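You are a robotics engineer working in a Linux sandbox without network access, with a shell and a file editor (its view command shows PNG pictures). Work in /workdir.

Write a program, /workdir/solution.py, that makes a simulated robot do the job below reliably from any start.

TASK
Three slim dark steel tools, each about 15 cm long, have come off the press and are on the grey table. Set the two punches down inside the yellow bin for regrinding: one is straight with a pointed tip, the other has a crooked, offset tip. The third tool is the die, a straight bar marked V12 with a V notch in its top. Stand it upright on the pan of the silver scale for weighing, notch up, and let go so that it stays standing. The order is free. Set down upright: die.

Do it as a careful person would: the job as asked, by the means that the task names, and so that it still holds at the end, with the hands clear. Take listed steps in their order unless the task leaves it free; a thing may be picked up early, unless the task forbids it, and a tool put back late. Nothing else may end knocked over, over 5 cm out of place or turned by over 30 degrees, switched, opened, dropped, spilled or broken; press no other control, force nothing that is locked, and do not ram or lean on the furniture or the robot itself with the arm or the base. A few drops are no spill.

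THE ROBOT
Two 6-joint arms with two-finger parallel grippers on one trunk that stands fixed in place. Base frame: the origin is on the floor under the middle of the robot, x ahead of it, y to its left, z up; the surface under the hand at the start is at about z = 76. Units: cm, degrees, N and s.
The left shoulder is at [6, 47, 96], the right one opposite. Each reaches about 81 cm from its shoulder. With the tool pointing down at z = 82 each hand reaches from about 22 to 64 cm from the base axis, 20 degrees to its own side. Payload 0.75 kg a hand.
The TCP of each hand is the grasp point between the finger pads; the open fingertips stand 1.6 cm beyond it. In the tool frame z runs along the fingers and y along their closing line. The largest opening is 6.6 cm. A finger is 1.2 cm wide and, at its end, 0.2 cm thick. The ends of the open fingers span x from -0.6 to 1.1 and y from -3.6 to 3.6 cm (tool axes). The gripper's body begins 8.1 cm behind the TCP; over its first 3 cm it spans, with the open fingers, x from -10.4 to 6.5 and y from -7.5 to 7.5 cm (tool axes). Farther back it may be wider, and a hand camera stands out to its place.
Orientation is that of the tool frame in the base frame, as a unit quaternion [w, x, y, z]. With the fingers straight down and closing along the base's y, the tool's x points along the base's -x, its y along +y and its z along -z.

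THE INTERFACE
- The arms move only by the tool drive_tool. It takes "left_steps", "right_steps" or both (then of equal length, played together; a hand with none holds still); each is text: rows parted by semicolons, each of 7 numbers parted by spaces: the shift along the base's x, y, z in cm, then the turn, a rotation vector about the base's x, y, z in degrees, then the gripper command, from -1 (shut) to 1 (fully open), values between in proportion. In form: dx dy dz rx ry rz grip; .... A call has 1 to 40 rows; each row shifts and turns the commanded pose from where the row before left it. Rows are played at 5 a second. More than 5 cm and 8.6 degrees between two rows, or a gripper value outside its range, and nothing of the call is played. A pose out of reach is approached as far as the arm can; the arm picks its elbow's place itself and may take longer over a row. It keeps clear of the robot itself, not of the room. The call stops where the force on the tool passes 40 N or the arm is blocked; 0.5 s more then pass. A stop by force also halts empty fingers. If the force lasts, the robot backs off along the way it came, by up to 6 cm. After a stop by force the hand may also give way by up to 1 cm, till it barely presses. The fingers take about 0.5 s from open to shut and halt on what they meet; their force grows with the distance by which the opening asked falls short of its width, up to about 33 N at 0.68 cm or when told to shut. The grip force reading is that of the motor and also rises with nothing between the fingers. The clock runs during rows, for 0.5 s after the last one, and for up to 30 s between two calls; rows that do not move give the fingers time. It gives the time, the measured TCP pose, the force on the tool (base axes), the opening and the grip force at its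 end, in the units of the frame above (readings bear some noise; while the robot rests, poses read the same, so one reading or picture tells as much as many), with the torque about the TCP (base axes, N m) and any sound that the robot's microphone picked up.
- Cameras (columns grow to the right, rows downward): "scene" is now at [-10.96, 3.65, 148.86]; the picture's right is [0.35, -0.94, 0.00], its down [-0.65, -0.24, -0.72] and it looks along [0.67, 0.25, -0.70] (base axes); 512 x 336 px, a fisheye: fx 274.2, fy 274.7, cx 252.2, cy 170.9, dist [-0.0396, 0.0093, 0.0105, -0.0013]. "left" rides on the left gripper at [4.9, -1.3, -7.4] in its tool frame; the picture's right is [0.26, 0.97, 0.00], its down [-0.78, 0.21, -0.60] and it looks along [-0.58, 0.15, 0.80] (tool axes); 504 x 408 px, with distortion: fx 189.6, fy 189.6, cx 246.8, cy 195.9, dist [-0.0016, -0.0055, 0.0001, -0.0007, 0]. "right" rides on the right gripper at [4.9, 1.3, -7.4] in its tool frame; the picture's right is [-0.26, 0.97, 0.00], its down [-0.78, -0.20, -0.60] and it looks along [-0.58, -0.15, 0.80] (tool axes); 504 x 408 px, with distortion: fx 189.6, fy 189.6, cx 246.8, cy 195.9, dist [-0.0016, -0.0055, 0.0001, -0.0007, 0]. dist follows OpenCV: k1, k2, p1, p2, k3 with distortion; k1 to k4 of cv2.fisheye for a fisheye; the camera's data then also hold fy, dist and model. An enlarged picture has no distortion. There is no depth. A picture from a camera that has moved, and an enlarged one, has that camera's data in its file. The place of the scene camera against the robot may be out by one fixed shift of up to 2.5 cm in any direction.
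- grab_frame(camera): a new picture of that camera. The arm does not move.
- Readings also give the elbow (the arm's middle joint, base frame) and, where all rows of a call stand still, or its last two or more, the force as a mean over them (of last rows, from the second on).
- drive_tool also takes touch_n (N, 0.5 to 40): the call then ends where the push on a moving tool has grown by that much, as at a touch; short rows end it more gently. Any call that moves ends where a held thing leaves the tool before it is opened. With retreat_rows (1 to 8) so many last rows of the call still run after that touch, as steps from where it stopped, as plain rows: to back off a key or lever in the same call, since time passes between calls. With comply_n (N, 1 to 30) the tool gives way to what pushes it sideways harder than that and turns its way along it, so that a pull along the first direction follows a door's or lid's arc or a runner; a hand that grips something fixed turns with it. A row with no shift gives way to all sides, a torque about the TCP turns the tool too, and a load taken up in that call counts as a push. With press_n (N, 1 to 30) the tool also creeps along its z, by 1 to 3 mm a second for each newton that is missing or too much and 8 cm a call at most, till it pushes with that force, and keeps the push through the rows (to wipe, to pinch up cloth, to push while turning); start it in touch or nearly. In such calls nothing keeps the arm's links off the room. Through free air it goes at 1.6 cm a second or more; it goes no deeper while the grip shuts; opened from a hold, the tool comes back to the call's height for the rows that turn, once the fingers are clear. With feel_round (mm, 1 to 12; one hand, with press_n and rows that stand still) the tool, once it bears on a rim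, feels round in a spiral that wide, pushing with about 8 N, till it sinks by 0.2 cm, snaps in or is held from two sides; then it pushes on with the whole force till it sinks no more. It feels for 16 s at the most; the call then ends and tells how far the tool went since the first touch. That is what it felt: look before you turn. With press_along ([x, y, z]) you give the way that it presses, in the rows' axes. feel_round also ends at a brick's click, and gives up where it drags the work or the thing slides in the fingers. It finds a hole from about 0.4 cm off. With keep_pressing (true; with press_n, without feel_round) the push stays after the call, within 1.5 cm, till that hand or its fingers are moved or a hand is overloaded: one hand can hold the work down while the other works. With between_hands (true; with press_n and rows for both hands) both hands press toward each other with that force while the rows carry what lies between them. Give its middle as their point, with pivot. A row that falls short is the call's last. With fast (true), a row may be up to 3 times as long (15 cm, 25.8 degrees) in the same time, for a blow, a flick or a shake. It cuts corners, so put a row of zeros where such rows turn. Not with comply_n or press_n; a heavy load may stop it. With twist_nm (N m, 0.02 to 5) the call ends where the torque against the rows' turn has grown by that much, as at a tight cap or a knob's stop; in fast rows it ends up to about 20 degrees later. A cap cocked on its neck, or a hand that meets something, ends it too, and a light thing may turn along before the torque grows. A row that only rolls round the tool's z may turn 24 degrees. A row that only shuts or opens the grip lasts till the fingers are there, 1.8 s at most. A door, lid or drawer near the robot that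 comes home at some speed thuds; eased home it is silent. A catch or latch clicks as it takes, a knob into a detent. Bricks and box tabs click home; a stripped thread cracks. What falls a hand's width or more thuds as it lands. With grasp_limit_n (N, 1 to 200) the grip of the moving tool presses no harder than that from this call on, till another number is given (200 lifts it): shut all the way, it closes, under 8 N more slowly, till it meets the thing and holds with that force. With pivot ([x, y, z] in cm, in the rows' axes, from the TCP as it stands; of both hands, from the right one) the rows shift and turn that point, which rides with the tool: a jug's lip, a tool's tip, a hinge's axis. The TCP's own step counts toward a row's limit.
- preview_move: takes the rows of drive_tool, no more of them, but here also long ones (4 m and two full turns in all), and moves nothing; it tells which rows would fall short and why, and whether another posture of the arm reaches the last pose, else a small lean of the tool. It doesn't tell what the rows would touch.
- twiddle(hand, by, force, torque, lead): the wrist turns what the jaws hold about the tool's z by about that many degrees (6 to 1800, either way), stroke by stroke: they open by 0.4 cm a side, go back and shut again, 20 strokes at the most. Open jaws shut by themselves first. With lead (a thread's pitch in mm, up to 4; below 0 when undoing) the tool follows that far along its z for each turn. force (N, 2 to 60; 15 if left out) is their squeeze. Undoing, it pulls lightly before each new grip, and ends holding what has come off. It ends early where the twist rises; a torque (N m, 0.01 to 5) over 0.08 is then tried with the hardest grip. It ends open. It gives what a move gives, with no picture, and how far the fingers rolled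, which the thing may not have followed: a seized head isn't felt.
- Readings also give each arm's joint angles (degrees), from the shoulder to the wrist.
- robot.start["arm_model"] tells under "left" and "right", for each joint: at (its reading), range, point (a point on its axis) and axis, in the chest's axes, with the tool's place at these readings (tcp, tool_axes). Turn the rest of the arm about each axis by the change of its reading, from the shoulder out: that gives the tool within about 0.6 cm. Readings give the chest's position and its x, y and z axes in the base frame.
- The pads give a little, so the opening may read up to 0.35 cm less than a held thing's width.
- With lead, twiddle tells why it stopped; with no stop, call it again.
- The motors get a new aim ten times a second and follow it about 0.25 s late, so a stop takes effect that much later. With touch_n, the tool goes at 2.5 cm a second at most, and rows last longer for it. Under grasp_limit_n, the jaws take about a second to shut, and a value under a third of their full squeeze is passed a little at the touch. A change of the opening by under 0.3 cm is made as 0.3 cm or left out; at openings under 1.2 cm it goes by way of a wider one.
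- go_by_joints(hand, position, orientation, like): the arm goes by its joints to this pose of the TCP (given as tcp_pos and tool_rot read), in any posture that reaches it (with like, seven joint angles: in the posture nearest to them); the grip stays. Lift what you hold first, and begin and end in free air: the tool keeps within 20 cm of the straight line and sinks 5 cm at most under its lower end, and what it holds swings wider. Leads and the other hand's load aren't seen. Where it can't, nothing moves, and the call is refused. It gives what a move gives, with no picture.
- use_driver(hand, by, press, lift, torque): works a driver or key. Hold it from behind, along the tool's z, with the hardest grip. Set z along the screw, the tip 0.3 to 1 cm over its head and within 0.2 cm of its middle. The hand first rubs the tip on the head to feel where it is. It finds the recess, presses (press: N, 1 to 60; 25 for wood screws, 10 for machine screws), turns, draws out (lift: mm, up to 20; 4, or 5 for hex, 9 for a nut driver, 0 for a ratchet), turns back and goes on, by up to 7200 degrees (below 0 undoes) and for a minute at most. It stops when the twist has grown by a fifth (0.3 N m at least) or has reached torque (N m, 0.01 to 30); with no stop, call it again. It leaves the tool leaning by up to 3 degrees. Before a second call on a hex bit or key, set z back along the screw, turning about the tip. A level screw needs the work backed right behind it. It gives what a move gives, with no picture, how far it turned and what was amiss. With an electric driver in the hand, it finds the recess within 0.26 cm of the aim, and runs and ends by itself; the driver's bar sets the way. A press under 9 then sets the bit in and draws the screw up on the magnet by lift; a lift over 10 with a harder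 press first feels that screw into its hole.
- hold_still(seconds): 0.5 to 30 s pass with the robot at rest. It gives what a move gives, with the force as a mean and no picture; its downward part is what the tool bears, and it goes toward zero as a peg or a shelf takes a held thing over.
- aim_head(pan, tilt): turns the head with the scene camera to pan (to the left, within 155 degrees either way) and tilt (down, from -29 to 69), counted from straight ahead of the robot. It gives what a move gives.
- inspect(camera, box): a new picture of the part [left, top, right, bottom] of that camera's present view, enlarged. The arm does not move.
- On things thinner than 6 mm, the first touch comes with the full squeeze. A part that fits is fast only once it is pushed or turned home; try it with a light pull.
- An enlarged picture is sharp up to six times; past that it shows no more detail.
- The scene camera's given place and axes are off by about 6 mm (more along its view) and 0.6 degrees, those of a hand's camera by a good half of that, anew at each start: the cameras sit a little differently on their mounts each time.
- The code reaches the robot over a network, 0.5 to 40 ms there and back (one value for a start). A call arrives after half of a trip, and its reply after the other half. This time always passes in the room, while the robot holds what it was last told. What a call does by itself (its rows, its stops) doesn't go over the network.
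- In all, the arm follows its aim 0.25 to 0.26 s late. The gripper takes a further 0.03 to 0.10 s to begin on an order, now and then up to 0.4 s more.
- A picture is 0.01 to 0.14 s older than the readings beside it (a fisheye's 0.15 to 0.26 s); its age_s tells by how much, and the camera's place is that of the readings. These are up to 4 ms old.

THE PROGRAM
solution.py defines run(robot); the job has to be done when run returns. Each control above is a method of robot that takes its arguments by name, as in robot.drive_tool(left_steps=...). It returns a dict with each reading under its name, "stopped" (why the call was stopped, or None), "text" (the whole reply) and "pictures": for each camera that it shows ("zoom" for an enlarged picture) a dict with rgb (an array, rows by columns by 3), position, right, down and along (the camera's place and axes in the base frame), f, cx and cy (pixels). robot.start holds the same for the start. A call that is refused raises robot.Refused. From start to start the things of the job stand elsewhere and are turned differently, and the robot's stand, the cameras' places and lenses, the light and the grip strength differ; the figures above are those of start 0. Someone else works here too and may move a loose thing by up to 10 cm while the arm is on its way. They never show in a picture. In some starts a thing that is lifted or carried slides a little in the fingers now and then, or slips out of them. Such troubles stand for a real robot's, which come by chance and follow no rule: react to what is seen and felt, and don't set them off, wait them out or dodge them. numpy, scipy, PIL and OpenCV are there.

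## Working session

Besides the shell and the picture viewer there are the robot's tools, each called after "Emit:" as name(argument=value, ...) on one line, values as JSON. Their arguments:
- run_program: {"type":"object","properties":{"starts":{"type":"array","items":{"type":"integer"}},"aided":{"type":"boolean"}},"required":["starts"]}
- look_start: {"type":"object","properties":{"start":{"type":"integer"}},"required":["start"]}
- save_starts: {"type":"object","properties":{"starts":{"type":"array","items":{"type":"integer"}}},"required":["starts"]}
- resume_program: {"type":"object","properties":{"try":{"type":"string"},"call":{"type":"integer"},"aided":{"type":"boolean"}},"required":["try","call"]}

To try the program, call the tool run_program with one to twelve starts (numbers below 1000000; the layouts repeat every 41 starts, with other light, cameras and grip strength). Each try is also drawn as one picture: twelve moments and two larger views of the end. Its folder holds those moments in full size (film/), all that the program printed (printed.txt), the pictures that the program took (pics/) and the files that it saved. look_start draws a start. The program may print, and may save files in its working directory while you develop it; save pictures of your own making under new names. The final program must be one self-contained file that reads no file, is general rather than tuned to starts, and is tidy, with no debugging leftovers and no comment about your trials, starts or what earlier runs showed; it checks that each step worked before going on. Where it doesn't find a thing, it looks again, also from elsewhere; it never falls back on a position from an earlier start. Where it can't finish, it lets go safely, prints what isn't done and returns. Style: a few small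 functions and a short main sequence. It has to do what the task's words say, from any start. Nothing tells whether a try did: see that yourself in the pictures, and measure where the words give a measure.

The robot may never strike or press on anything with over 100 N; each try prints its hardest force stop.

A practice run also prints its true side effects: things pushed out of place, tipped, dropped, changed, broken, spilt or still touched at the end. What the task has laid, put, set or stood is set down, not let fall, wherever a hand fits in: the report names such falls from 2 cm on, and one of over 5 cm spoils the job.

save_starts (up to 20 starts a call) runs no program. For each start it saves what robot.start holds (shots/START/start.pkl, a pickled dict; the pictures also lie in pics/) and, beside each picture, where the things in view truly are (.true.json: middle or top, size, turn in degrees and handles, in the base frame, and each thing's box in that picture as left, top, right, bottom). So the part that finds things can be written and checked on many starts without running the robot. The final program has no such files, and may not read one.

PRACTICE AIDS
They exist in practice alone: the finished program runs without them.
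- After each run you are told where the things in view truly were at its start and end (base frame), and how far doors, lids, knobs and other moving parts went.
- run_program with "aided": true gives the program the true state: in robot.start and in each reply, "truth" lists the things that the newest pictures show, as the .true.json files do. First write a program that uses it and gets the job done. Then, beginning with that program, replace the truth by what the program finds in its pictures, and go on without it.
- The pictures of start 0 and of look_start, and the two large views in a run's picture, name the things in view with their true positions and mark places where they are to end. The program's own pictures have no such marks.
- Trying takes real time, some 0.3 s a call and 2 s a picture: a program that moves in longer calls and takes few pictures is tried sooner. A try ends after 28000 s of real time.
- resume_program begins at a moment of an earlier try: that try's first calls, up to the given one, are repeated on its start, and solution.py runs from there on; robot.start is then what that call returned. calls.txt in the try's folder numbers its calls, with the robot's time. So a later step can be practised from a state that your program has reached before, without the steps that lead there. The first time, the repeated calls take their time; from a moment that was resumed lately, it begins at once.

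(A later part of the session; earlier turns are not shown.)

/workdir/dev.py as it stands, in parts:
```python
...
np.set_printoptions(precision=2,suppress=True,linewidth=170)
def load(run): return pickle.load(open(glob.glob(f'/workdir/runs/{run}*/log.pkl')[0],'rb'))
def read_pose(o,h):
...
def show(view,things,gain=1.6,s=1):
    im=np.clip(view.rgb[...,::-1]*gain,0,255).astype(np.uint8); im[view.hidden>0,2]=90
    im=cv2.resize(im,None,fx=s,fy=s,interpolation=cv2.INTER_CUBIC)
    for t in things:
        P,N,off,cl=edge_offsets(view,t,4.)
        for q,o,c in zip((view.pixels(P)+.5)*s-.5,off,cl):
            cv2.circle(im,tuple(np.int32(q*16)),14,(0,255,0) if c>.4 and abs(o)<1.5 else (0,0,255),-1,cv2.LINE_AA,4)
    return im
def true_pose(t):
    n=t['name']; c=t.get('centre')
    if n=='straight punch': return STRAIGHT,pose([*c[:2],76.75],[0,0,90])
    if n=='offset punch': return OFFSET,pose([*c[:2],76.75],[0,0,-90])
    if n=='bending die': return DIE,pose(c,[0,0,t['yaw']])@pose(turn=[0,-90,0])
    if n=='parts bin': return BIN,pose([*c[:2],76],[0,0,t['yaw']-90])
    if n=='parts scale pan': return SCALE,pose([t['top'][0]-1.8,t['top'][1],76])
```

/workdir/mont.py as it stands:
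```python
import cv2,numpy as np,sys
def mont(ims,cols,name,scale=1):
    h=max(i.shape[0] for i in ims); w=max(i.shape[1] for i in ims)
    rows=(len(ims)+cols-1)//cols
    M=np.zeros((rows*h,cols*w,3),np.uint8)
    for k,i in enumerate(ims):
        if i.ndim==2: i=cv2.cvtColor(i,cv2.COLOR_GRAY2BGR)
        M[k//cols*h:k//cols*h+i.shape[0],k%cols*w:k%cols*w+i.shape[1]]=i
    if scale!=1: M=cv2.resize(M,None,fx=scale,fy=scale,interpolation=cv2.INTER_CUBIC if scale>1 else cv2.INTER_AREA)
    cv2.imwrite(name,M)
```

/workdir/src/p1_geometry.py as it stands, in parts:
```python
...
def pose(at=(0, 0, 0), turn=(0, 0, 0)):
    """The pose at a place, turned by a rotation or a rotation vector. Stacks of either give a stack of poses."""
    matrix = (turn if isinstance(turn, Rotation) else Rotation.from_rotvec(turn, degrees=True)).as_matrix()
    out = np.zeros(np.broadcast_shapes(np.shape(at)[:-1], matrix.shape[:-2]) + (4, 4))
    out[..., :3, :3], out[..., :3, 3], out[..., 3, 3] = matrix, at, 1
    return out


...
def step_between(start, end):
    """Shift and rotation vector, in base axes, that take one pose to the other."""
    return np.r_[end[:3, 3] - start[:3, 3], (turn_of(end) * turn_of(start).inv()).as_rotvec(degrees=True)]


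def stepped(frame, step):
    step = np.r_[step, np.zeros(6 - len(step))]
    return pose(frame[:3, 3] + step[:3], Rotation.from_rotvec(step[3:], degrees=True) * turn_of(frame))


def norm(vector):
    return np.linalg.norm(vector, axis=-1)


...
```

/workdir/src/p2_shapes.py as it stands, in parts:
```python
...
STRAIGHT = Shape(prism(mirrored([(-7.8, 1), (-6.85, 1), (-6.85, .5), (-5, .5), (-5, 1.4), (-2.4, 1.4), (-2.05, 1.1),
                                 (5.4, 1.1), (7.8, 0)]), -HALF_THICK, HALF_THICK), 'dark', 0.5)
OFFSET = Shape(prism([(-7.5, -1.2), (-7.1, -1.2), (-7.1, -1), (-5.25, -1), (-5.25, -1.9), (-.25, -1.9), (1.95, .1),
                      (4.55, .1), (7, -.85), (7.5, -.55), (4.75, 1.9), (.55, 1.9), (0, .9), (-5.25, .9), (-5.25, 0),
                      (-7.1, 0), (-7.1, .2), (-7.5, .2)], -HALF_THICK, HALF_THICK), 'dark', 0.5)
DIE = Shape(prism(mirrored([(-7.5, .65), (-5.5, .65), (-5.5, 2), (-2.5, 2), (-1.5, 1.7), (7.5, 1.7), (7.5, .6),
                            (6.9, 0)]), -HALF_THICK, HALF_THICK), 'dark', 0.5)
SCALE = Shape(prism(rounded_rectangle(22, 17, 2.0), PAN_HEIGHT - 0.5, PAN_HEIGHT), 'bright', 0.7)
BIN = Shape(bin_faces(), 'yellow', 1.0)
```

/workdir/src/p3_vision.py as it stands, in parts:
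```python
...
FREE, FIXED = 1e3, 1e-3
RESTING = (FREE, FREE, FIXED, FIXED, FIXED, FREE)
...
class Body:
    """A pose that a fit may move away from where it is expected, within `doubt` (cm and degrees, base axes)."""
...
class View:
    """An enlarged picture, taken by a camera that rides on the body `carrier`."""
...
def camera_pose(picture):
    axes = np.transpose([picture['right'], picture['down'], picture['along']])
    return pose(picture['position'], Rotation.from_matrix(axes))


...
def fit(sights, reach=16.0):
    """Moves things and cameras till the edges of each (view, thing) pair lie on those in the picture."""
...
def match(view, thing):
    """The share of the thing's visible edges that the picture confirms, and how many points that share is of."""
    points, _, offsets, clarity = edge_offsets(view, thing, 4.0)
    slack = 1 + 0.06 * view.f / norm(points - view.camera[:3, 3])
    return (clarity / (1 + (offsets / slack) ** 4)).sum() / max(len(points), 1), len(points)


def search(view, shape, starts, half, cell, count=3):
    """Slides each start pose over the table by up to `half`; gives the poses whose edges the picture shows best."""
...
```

View /workdir/v/a.png

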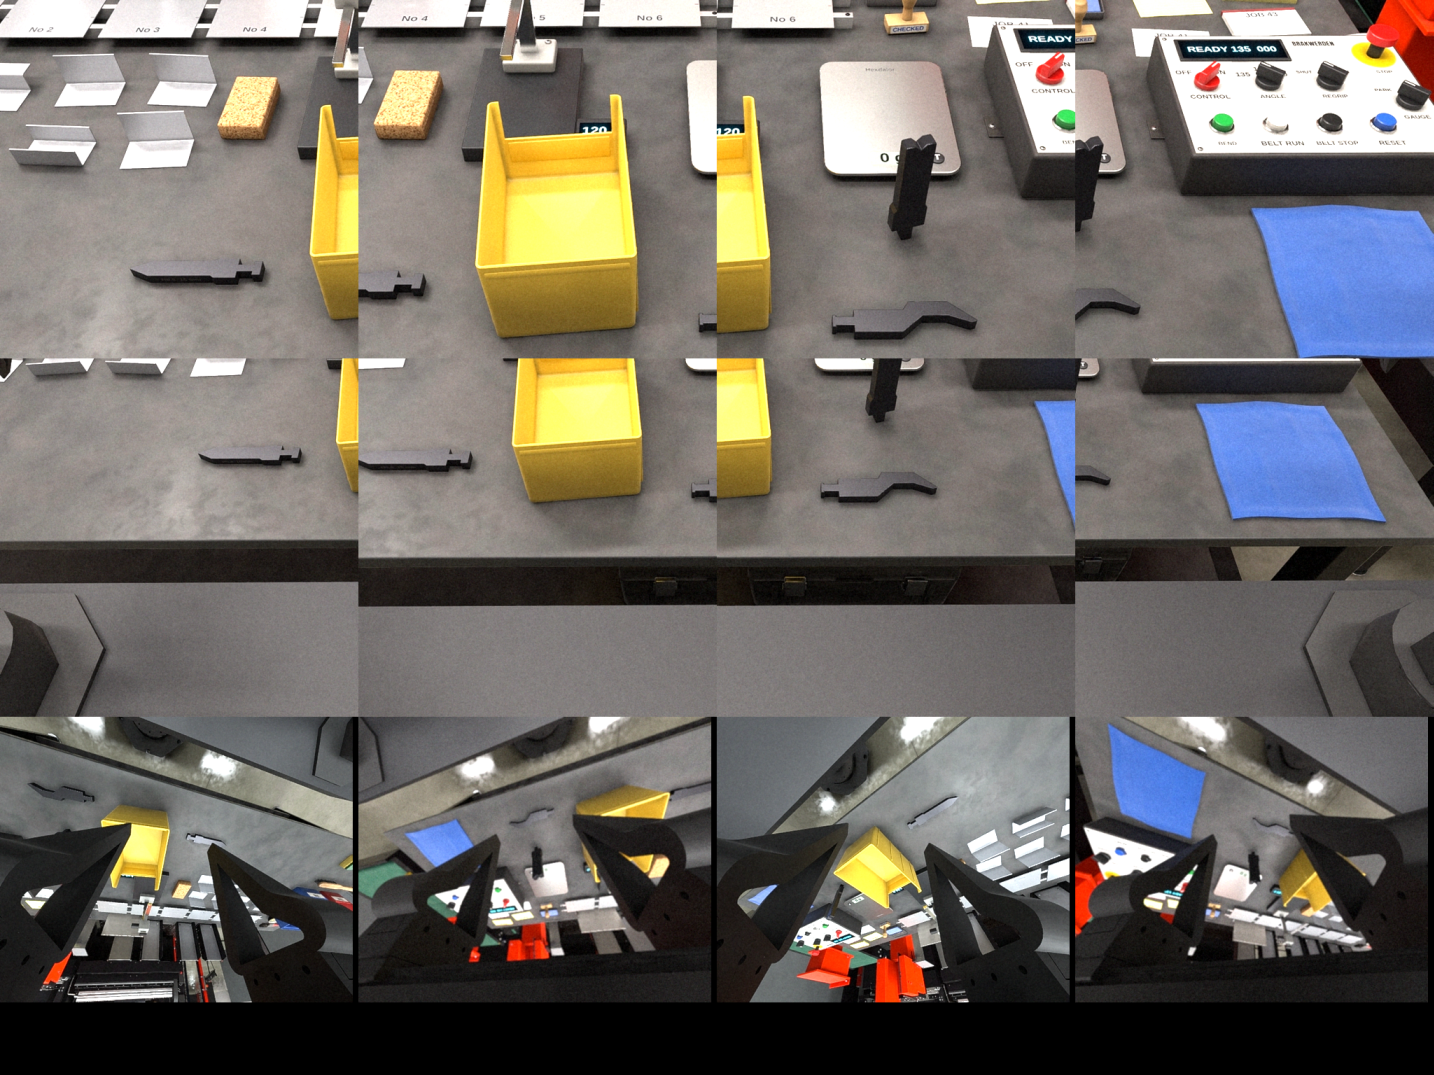

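```bash
cd /workdir && cat > t6.py <<'E'
from dev import *
import sys
FLAT=pose([0,0,.75]); STAND=pose([0,0,7.5],[0,-90,0]); 
def yaws(st,span,step): return [pose(turn=[0,0,y])@st for y in np.arange(0,span,step)]
ST={'straight punch':(STRAIGHT,yaws(FLAT,360,10)),
    'offset punch':(OFFSET,yaws(FLAT,360,10)+yaws(FLAT@pose(turn=[180,0,0]),360,10)),
    'bending die':(DIE,yaws(STAND,180,20)+yaws(FLAT,360,10)),
    'parts bin':(BIN,yaws(np.eye(4),360,10)),'parts scale pan':(SCALE,yaws(np.eye(4),180,10))}
for run in sys.argv[1:]:
    L=load('008_start'+run); T={t['name']:t for t in L[0][2]['truth']}
    P=[o['pictures']['zoom'] for n,k,o in L if n=='inspect'][2:10]
    c0=camera_pose([o for n,k,o in L if n=='grab_frame'][0]['pictures']['scene']); head=Body(c0,[FIXED]*6)
    V=[View(p,head,c0) for p in P]; C=[(x,y,76) for x in (32,56) for y in (-36,-12,12,36)]
    for n,(sh,st) in ST.items():
        t0=time.time(); R=[]
        for v,c in zip(V,C):
            for g in search(v,sh,[stepped(s,c) for s in st],13,0.6 if sh.look=='dark' else 1.0,2):
                b=Body(g,RESTING,sh); fit([(v,b)],10); R.append((*match(v,b),b.pose))
        R.sort(key=lambda r:-r[0]); tp=true_pose(T[n])[1]
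        good=[r for r in R if norm(r[2][:3,3]-tp[:3,3])<4.5 and (sh.look=='bright' or r[2][:3,0]@tp[:3,0]>.95)]; bad=[r for r in R if not any(r is g for g in good)]
        print(run,n[:8],'%.1fs'%(time.time()-t0),'good',['%.2f/%d'%r[:2] for r in good],step_between(tp,good[0][2])[[0,1,5]] if good else '','bad',['%.2f/%d@%d,%d'%(*r[:2],*r[2][:2,3]) for r in bad[:3]])
E
python3 t6.py 1 4 7 12 16 17 > v/o1.txt & python3 t6.py 18 19 21 22 28 30 > v/o2.txt; wait; cat v/o1.txt v/o2.txt
```

```text
1 straight 2.2s good ['0.88/132', '0.52/134'] [-1.29  0.54 -0.53] bad ['0.56/122@34,26', '0.46/149@46,-38', '0.45/143@44,-36']
1 offset p 3.7s good ['0.83/130'] [-1.74  0.62 -0.41] bad ['0.49/130@34,26', '0.43/128@34,24', '0.42/126@51,-21']
1 bending  2.1s good ['0.76/154', '0.38/95'] [ -2.21   0.59 171.68] bad ['0.50/128@35,26', '0.47/134@52,-17', '0.44/131@52,-21']
1 parts bi 1.8s good ['0.75/71'] [-1.32  0.48 -0.5 ] bad ['0.54/78@28,2', '0.24/102@32,0', '0.21/115@32,0']
1 parts sc 0.9s good ['0.58/116'] [-1.87  0.36 -0.3 ] bad ['0.50/119@58,-22', '0.48/108@63,-46', '0.46/107@67,-49']
4 straight 1.9s good ['0.70/131'] [ 1.03 -0.56  0.7 ] bad ['0.48/123@37,31', '0.45/120@55,-14', '0.41/138@32,-14']
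4 offset p 3.5s good ['0.83/130'] [ 1.53 -0.76  0.93] bad ['0.40/125@65,28', '0.38/126@37,32', '0.38/125@37,30']
4 bending  2.9s good ['0.87/91', '0.85/93', '0.70/152', '0.53/92'] [ 1.55 -0.68 -5.6 ] bad ['0.48/129@37,30', '0.44/124@68,44', '0.43/126@37,32']
4 parts bi 1.5s good ['0.80/111'] [ 1.44 -0.65 -0.09] bad ['0.65/108@35,9', '0.28/74@36,0', '0.27/53@40,3']
4 parts sc 0.9s good ['0.92/135', '0.47/123'] [ 1.98 -0.52  0.42] bad ['0.64/108@67,-42', '0.49/130@43,8', '0.47/128@43,8']
7 straight 2.0s good ['0.91/135'] [0.11 0.51 0.14] bad ['0.51/123@36,32', '0.51/121@53,-14', '0.44/140@31,-13']
7 offset p 4.4s good ['0.87/132', '0.57/129'] [0.12 0.41 0.26] bad ['0.46/125@53,-17', '0.43/126@53,-14', '0.38/123@36,31']
7 bending  2.9s good ['0.88/99', '0.87/101'] [0.05 0.41 1.71] bad ['0.50/136@54,-13', '0.50/126@36,31', '0.42/131@54,-17']
7 parts bi 1.4s good ['0.72/125'] [0.33 0.57 0.09] bad ['0.67/109@35,7', '0.38/106@43,6', '0.37/108@41,9']
7 parts sc 1.1s good ['0.92/135', '0.54/126'] [ 0.58  0.31 -0.07] bad ['0.66/137@41,7', '0.65/106@65,-41', '0.57/148@35,5']
12 straight 2.7s good ['0.89/129'] [ 0.93 -0.9  -0.23] bad ['0.53/124@36,36', '0.48/123@54,-11', '0.43/126@61,13']
12 offset p 4.6s good ['0.83/130', '0.59/133'] [ 0.54 -1.54 -0.17] bad ['0.43/117@60,9', '0.42/122@54,-11', '0.41/127@65,32']
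12 bending  3.0s good ['0.92/91', '0.58/148'] [   0.77   -1.61 -178.3 ] bad ['0.54/96@39,3', '0.50/141@54,-10', '0.48/152@43,2']
12 parts bi 1.8s good ['0.80/99'] [ 0.91 -1.14 -1.26] bad ['0.66/120@39,12', '0.34/115@44,15', '0.28/117@45,10']
12 parts sc 1.1s good ['0.97/133'] [ 0.77 -1.71 -0.31] bad ['0.56/135@67,-11', '0.53/109@66,-38', '0.52/120@38,13']
16 straight 2.5s good ['0.88/132', '0.52/134'] [-1.29  0.54 -0.53] bad ['0.56/122@34,26', '0.46/149@46,-38', '0.45/143@44,-36']
16 offset p 4.4s good ['0.83/130'] [-1.74  0.62 -0.41] bad ['0.49/130@34,26', '0.43/128@34,24', '0.42/126@51,-21']
16 bending  2.9s good ['0.76/154', '0.38/95'] [ -2.21   0.59 171.68] bad ['0.50/128@35,26', '0.47/134@52,-17', '0.44/131@52,-21']
16 parts bi 1.7s good ['0.75/71'] [-1.32  0.48 -0.5 ] bad ['0.54/78@28,2', '0.24/102@32,0', '0.21/115@32,0']
16 parts sc 1.0s good ['0.58/116'] [-1.87  0.36 -0.3 ] bad ['0.50/119@58,-22', '0.48/108@63,-46', '0.46/107@67,-49']
17 straight 2.5s good ['0.77/131'] [0.91 2.07 0.64] bad ['0.49/122@41,33', '0.45/138@36,-12', '0.44/122@59,-12']
17 offset p 4.5s good ['0.82/134', '0.55/130'] [1.08 1.42 0.72] bad ['0.43/149@55,-15', '0.41/129@41,33', '0.37/123@62,-39']
17 bending  2.9s good ['0.91/92', '0.64/106'] [1.38 1.38 0.91] bad ['0.50/129@42,32', '0.47/91@19,-39', '0.39/125@69,-30']
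17 parts bi 1.7s good ['0.41/117'] [1.18 1.84 0.21] bad ['0.54/106@43,13', '0.52/68@47,10', '0.44/104@47,9']
17 parts sc 1.0s good ['0.91/136', '0.49/126'] [1.7  1.53 0.21] bad ['0.54/109@70,-43', '0.52/144@55,11', '0.47/130@48,13']
18 straight 1.9s good ['0.86/134'] [ 0.66  1.02 -0.24] bad ['0.58/125@36,36', '0.49/166@44,-6', '0.48/122@53,-9']
18 offset p 3.2s good ['0.86/133'] [ 0.25  0.66 -0.08] bad ['0.45/122@53,-12', '0.41/130@53,-7', '0.39/126@36,34']
18 bending  2.3s good ['0.81/148', '0.65/150'] [ -0.69   0.51 171.79] bad ['0.47/163@56,0', '0.46/127@37,36', '0.46/141@54,-7']
18 parts bi 1.5s good ['0.85/119'] [ 0.68  0.87 -0.52] bad ['0.78/131@36,13', '0.30/123@41,12', '0.30/105@44,13']
18 parts sc 0.8s good ['0.90/145', '0.53/128'] [ 0.66  0.5  -0.33] bad ['0.55/108@65,-36', '0.54/120@68,22', '0.52/123@44,12']
19 straight 1.9s good ['0.88/130'] [ 1.01 -0.27 -0.36] bad ['0.53/124@37,31', '0.53/150@49,-12', '0.38/130@57,8']
19 offset p 3.3s good ['0.87/130', '0.56/127'] [ 0.49 -0.63 -0.34] bad ['0.42/127@65,28', '0.39/113@53,-16', '0.39/127@37,30']
19 bending  2.1s good ['0.89/92', '0.88/92', '0.64/141', '0.59/143'] [ 0.61 -0.73  2.87] bad ['0.50/128@37,30', '0.42/127@65,-32', '0.40/129@66,-32']
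19 parts bi 1.2s good ['0.63/64', '0.50/103'] [ 3.05 -0.94 -0.17] bad ['0.53/77@33,2', '0.35/113@36,5', '0.29/99@39,5']
19 parts sc 0.8s good ['0.78/129', '0.46/128'] [ 0.49 -0.82 -0.32] bad ['0.54/130@68,16', '0.47/107@65,-42', '0.47/131@33,5']
21 straight 2.1s good ['0.75/130', '0.74/132'] [ 1.95 -1.42  0.39] bad ['0.50/136@37,-16', '0.48/124@42,30', '0.47/122@42,30']
21 offset p 4.4s good ['0.80/131', '0.53/131'] [ 1.72 -2.44  0.54] bad ['0.44/122@61,-15', '0.43/125@61,-17', '0.40/125@43,29']
21 bending  2.9s good ['0.75/90', '0.71/155', '0.50/92'] [  2.27  -2.81 178.59] bad ['0.74/163@53,-25', '0.51/130@43,29', '0.48/128@43,29']
21 parts bi 1.8s good ['0.47/113', '0.45/97'] [ 2.45 -1.41 -0.07] bad ['0.72/53@45,0', '0.72/53@45,0', '0.55/118@42,4']
21 parts sc 1.2s good []  bad ['0.51/124@68,-20', '0.47/109@41,-49', '0.43/152@44,1']
22 straight 2.7s good ['0.91/131'] [-1.83 -0.04  0.53] bad ['0.54/125@34,36', '0.51/138@29,-9', '0.47/124@52,-10']
22 offset p 4.5s good ['0.81/134'] [-1.51 -0.62  0.81] bad ['0.47/121@52,-13', '0.43/119@62,33', '0.42/125@52,-8']
22 bending  2.9s good ['0.93/127', '0.92/134', '0.65/93', '0.61/91'] [-1.35 -0.94  1.52] bad ['0.51/127@34,35', '0.47/141@52,-9', '0.46/139@52,-11']
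22 parts bi 1.7s good ['0.58/123'] [-1.44 -0.14 -0.04] bad ['0.53/111@29,9', '0.31/153@44,11', '0.23/103@44,13']
22 parts sc 1.1s good ['0.89/153', '0.51/130'] [-1.16 -0.52  0.31] bad ['0.62/108@64,-37', '0.60/126@32,13', '0.57/117@66,21']
28 straight 2.6s good ['0.85/130'] [3.1  1.29 1.16] bad ['0.53/124@39,33', '0.50/147@35,-30', '0.48/122@57,-13']
28 offset p 4.5s good ['0.83/130'] [3.59 0.43 1.23] bad ['0.46/123@57,-17', '0.43/126@57,-11', '0.41/130@39,30']
28 bending  3.0s good ['0.92/90', '0.54/89', '0.53/90'] [   3.57    0.08 -176.86] bad ['0.51/139@58,-13', '0.49/127@39,31', '0.48/133@26,8']
28 parts bi 1.8s good ['0.49/108'] [ 3.5   0.88 -0.55] bad ['0.57/87@39,6', '0.45/142@44,10', '0.43/76@39,6']
28 parts sc 1.2s good ['0.52/126'] [ 2.09 -1.68 90.74] bad ['0.69/135@45,7', '0.69/135@67,-14', '0.51/108@68,-44']
30 straight 2.7s good ['0.80/128'] [2.46 1.44 0.08] bad ['0.50/125@38,38', '0.46/122@56,-8', '0.41/139@33,-7']
30 offset p 4.4s good ['0.85/136', '0.57/132'] [2.4  1.   0.42] bad ['0.41/124@56,-8', '0.40/129@56,-7', '0.39/128@38,38']
30 bending  2.9s good ['0.95/148', '0.95/148'] [ 2.46  0.9  -0.87] bad ['0.54/167@46,-14', '0.49/160@45,-15', '0.48/159@58,0']
30 parts bi 1.6s good ['0.56/116'] [ 2.81  1.36 -0.87] bad ['0.49/104@34,18', '0.34/78@41,19', '0.34/85@40,19']
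30 parts sc 1.0s good ['0.98/140', '0.52/128'] [3.04 1.   0.11] bad ['0.67/107@68,-35', '0.48/138@39,21', '0.48/83@39,23']
```

```bash
cd /workdir && sed -i "s|runs/{run}\*/log.pkl')\[0\]|runs/{run}/log.pkl' if '_' in str(run) else f'/workdir/runs/{run}*/log.pkl')[0]|" dev.py && cat > t7.py <<'E'
from dev import *
ims=[]
for run,n,i in (('17','parts bin',6),('22','parts bin',2),('28','parts bin',2),('21','parts scale pan',5),('28','parts scale pan',5),('16','parts scale pan',5)):
    L=load('008_start'+run); T={t['name']:t for t in L[0][2]['truth']}
    P=[o['pictures']['zoom'] for n_,k,o in L if n_=='inspect'][2:10]
    c0=camera_pose([o for n_,k,o in L if n_=='grab_frame'][0]['pictures']['scene']); head=Body(c0,[1.5,1.5,1.5,.6,.6,.6])
    v=View(P[i],head,c0); sh,tp=true_pose(T[n])
    g=search(v,sh,[tp],5,.5,1)[0]
    b=Body(g,RESTING,sh); fit([(v,b)],10); print(run,match(v,b),step_between(c0,head.pose),step_between(tp,b.pose))
    ims.append(show(v,[b],1.2))
mont(ims,3,'v/a.png',0.9)
E
python3 t7.py
```

```text
17 (np.float64(0.901869519567869), 115) [-0.   -0.01 -1.91  0.2  -0.09 -0.  ] [ 0.13  1.76  0.   -0.    0.    0.48]
22 (np.float64(0.7912226367010798), 125) [ 0.01 -0.01 -0.7   0.43  0.45 -0.  ] [-2.48  0.11  0.   -0.   -0.    0.61]
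28 (np.float64(0.9016500744624392), 103) [ 0.01 -0.02 -1.47  0.63  0.51 -0.  ] [ 1.91  1.31  0.   -0.   -0.    0.63]
21 (np.float64(0.9527804758917028), 125) [ 0.02 -0.01 -0.08 -0.1   1.04 -0.  ] [ 0.07 -2.47  0.    0.   -0.   -0.16]
28 (np.float64(0.9668781566974207), 132) [-0.01 -0.01 -0.58 -0.17  0.31 -0.  ] [ 3.31  0.71  0.    0.   -0.    0.74]
16 (np.float64(0.9503521385901853), 125) [ 0.01  0.    1.55 -0.52  0.25  0.  ] [-0.89 -0.51 -0.    0.   -0.   -0.17]
```

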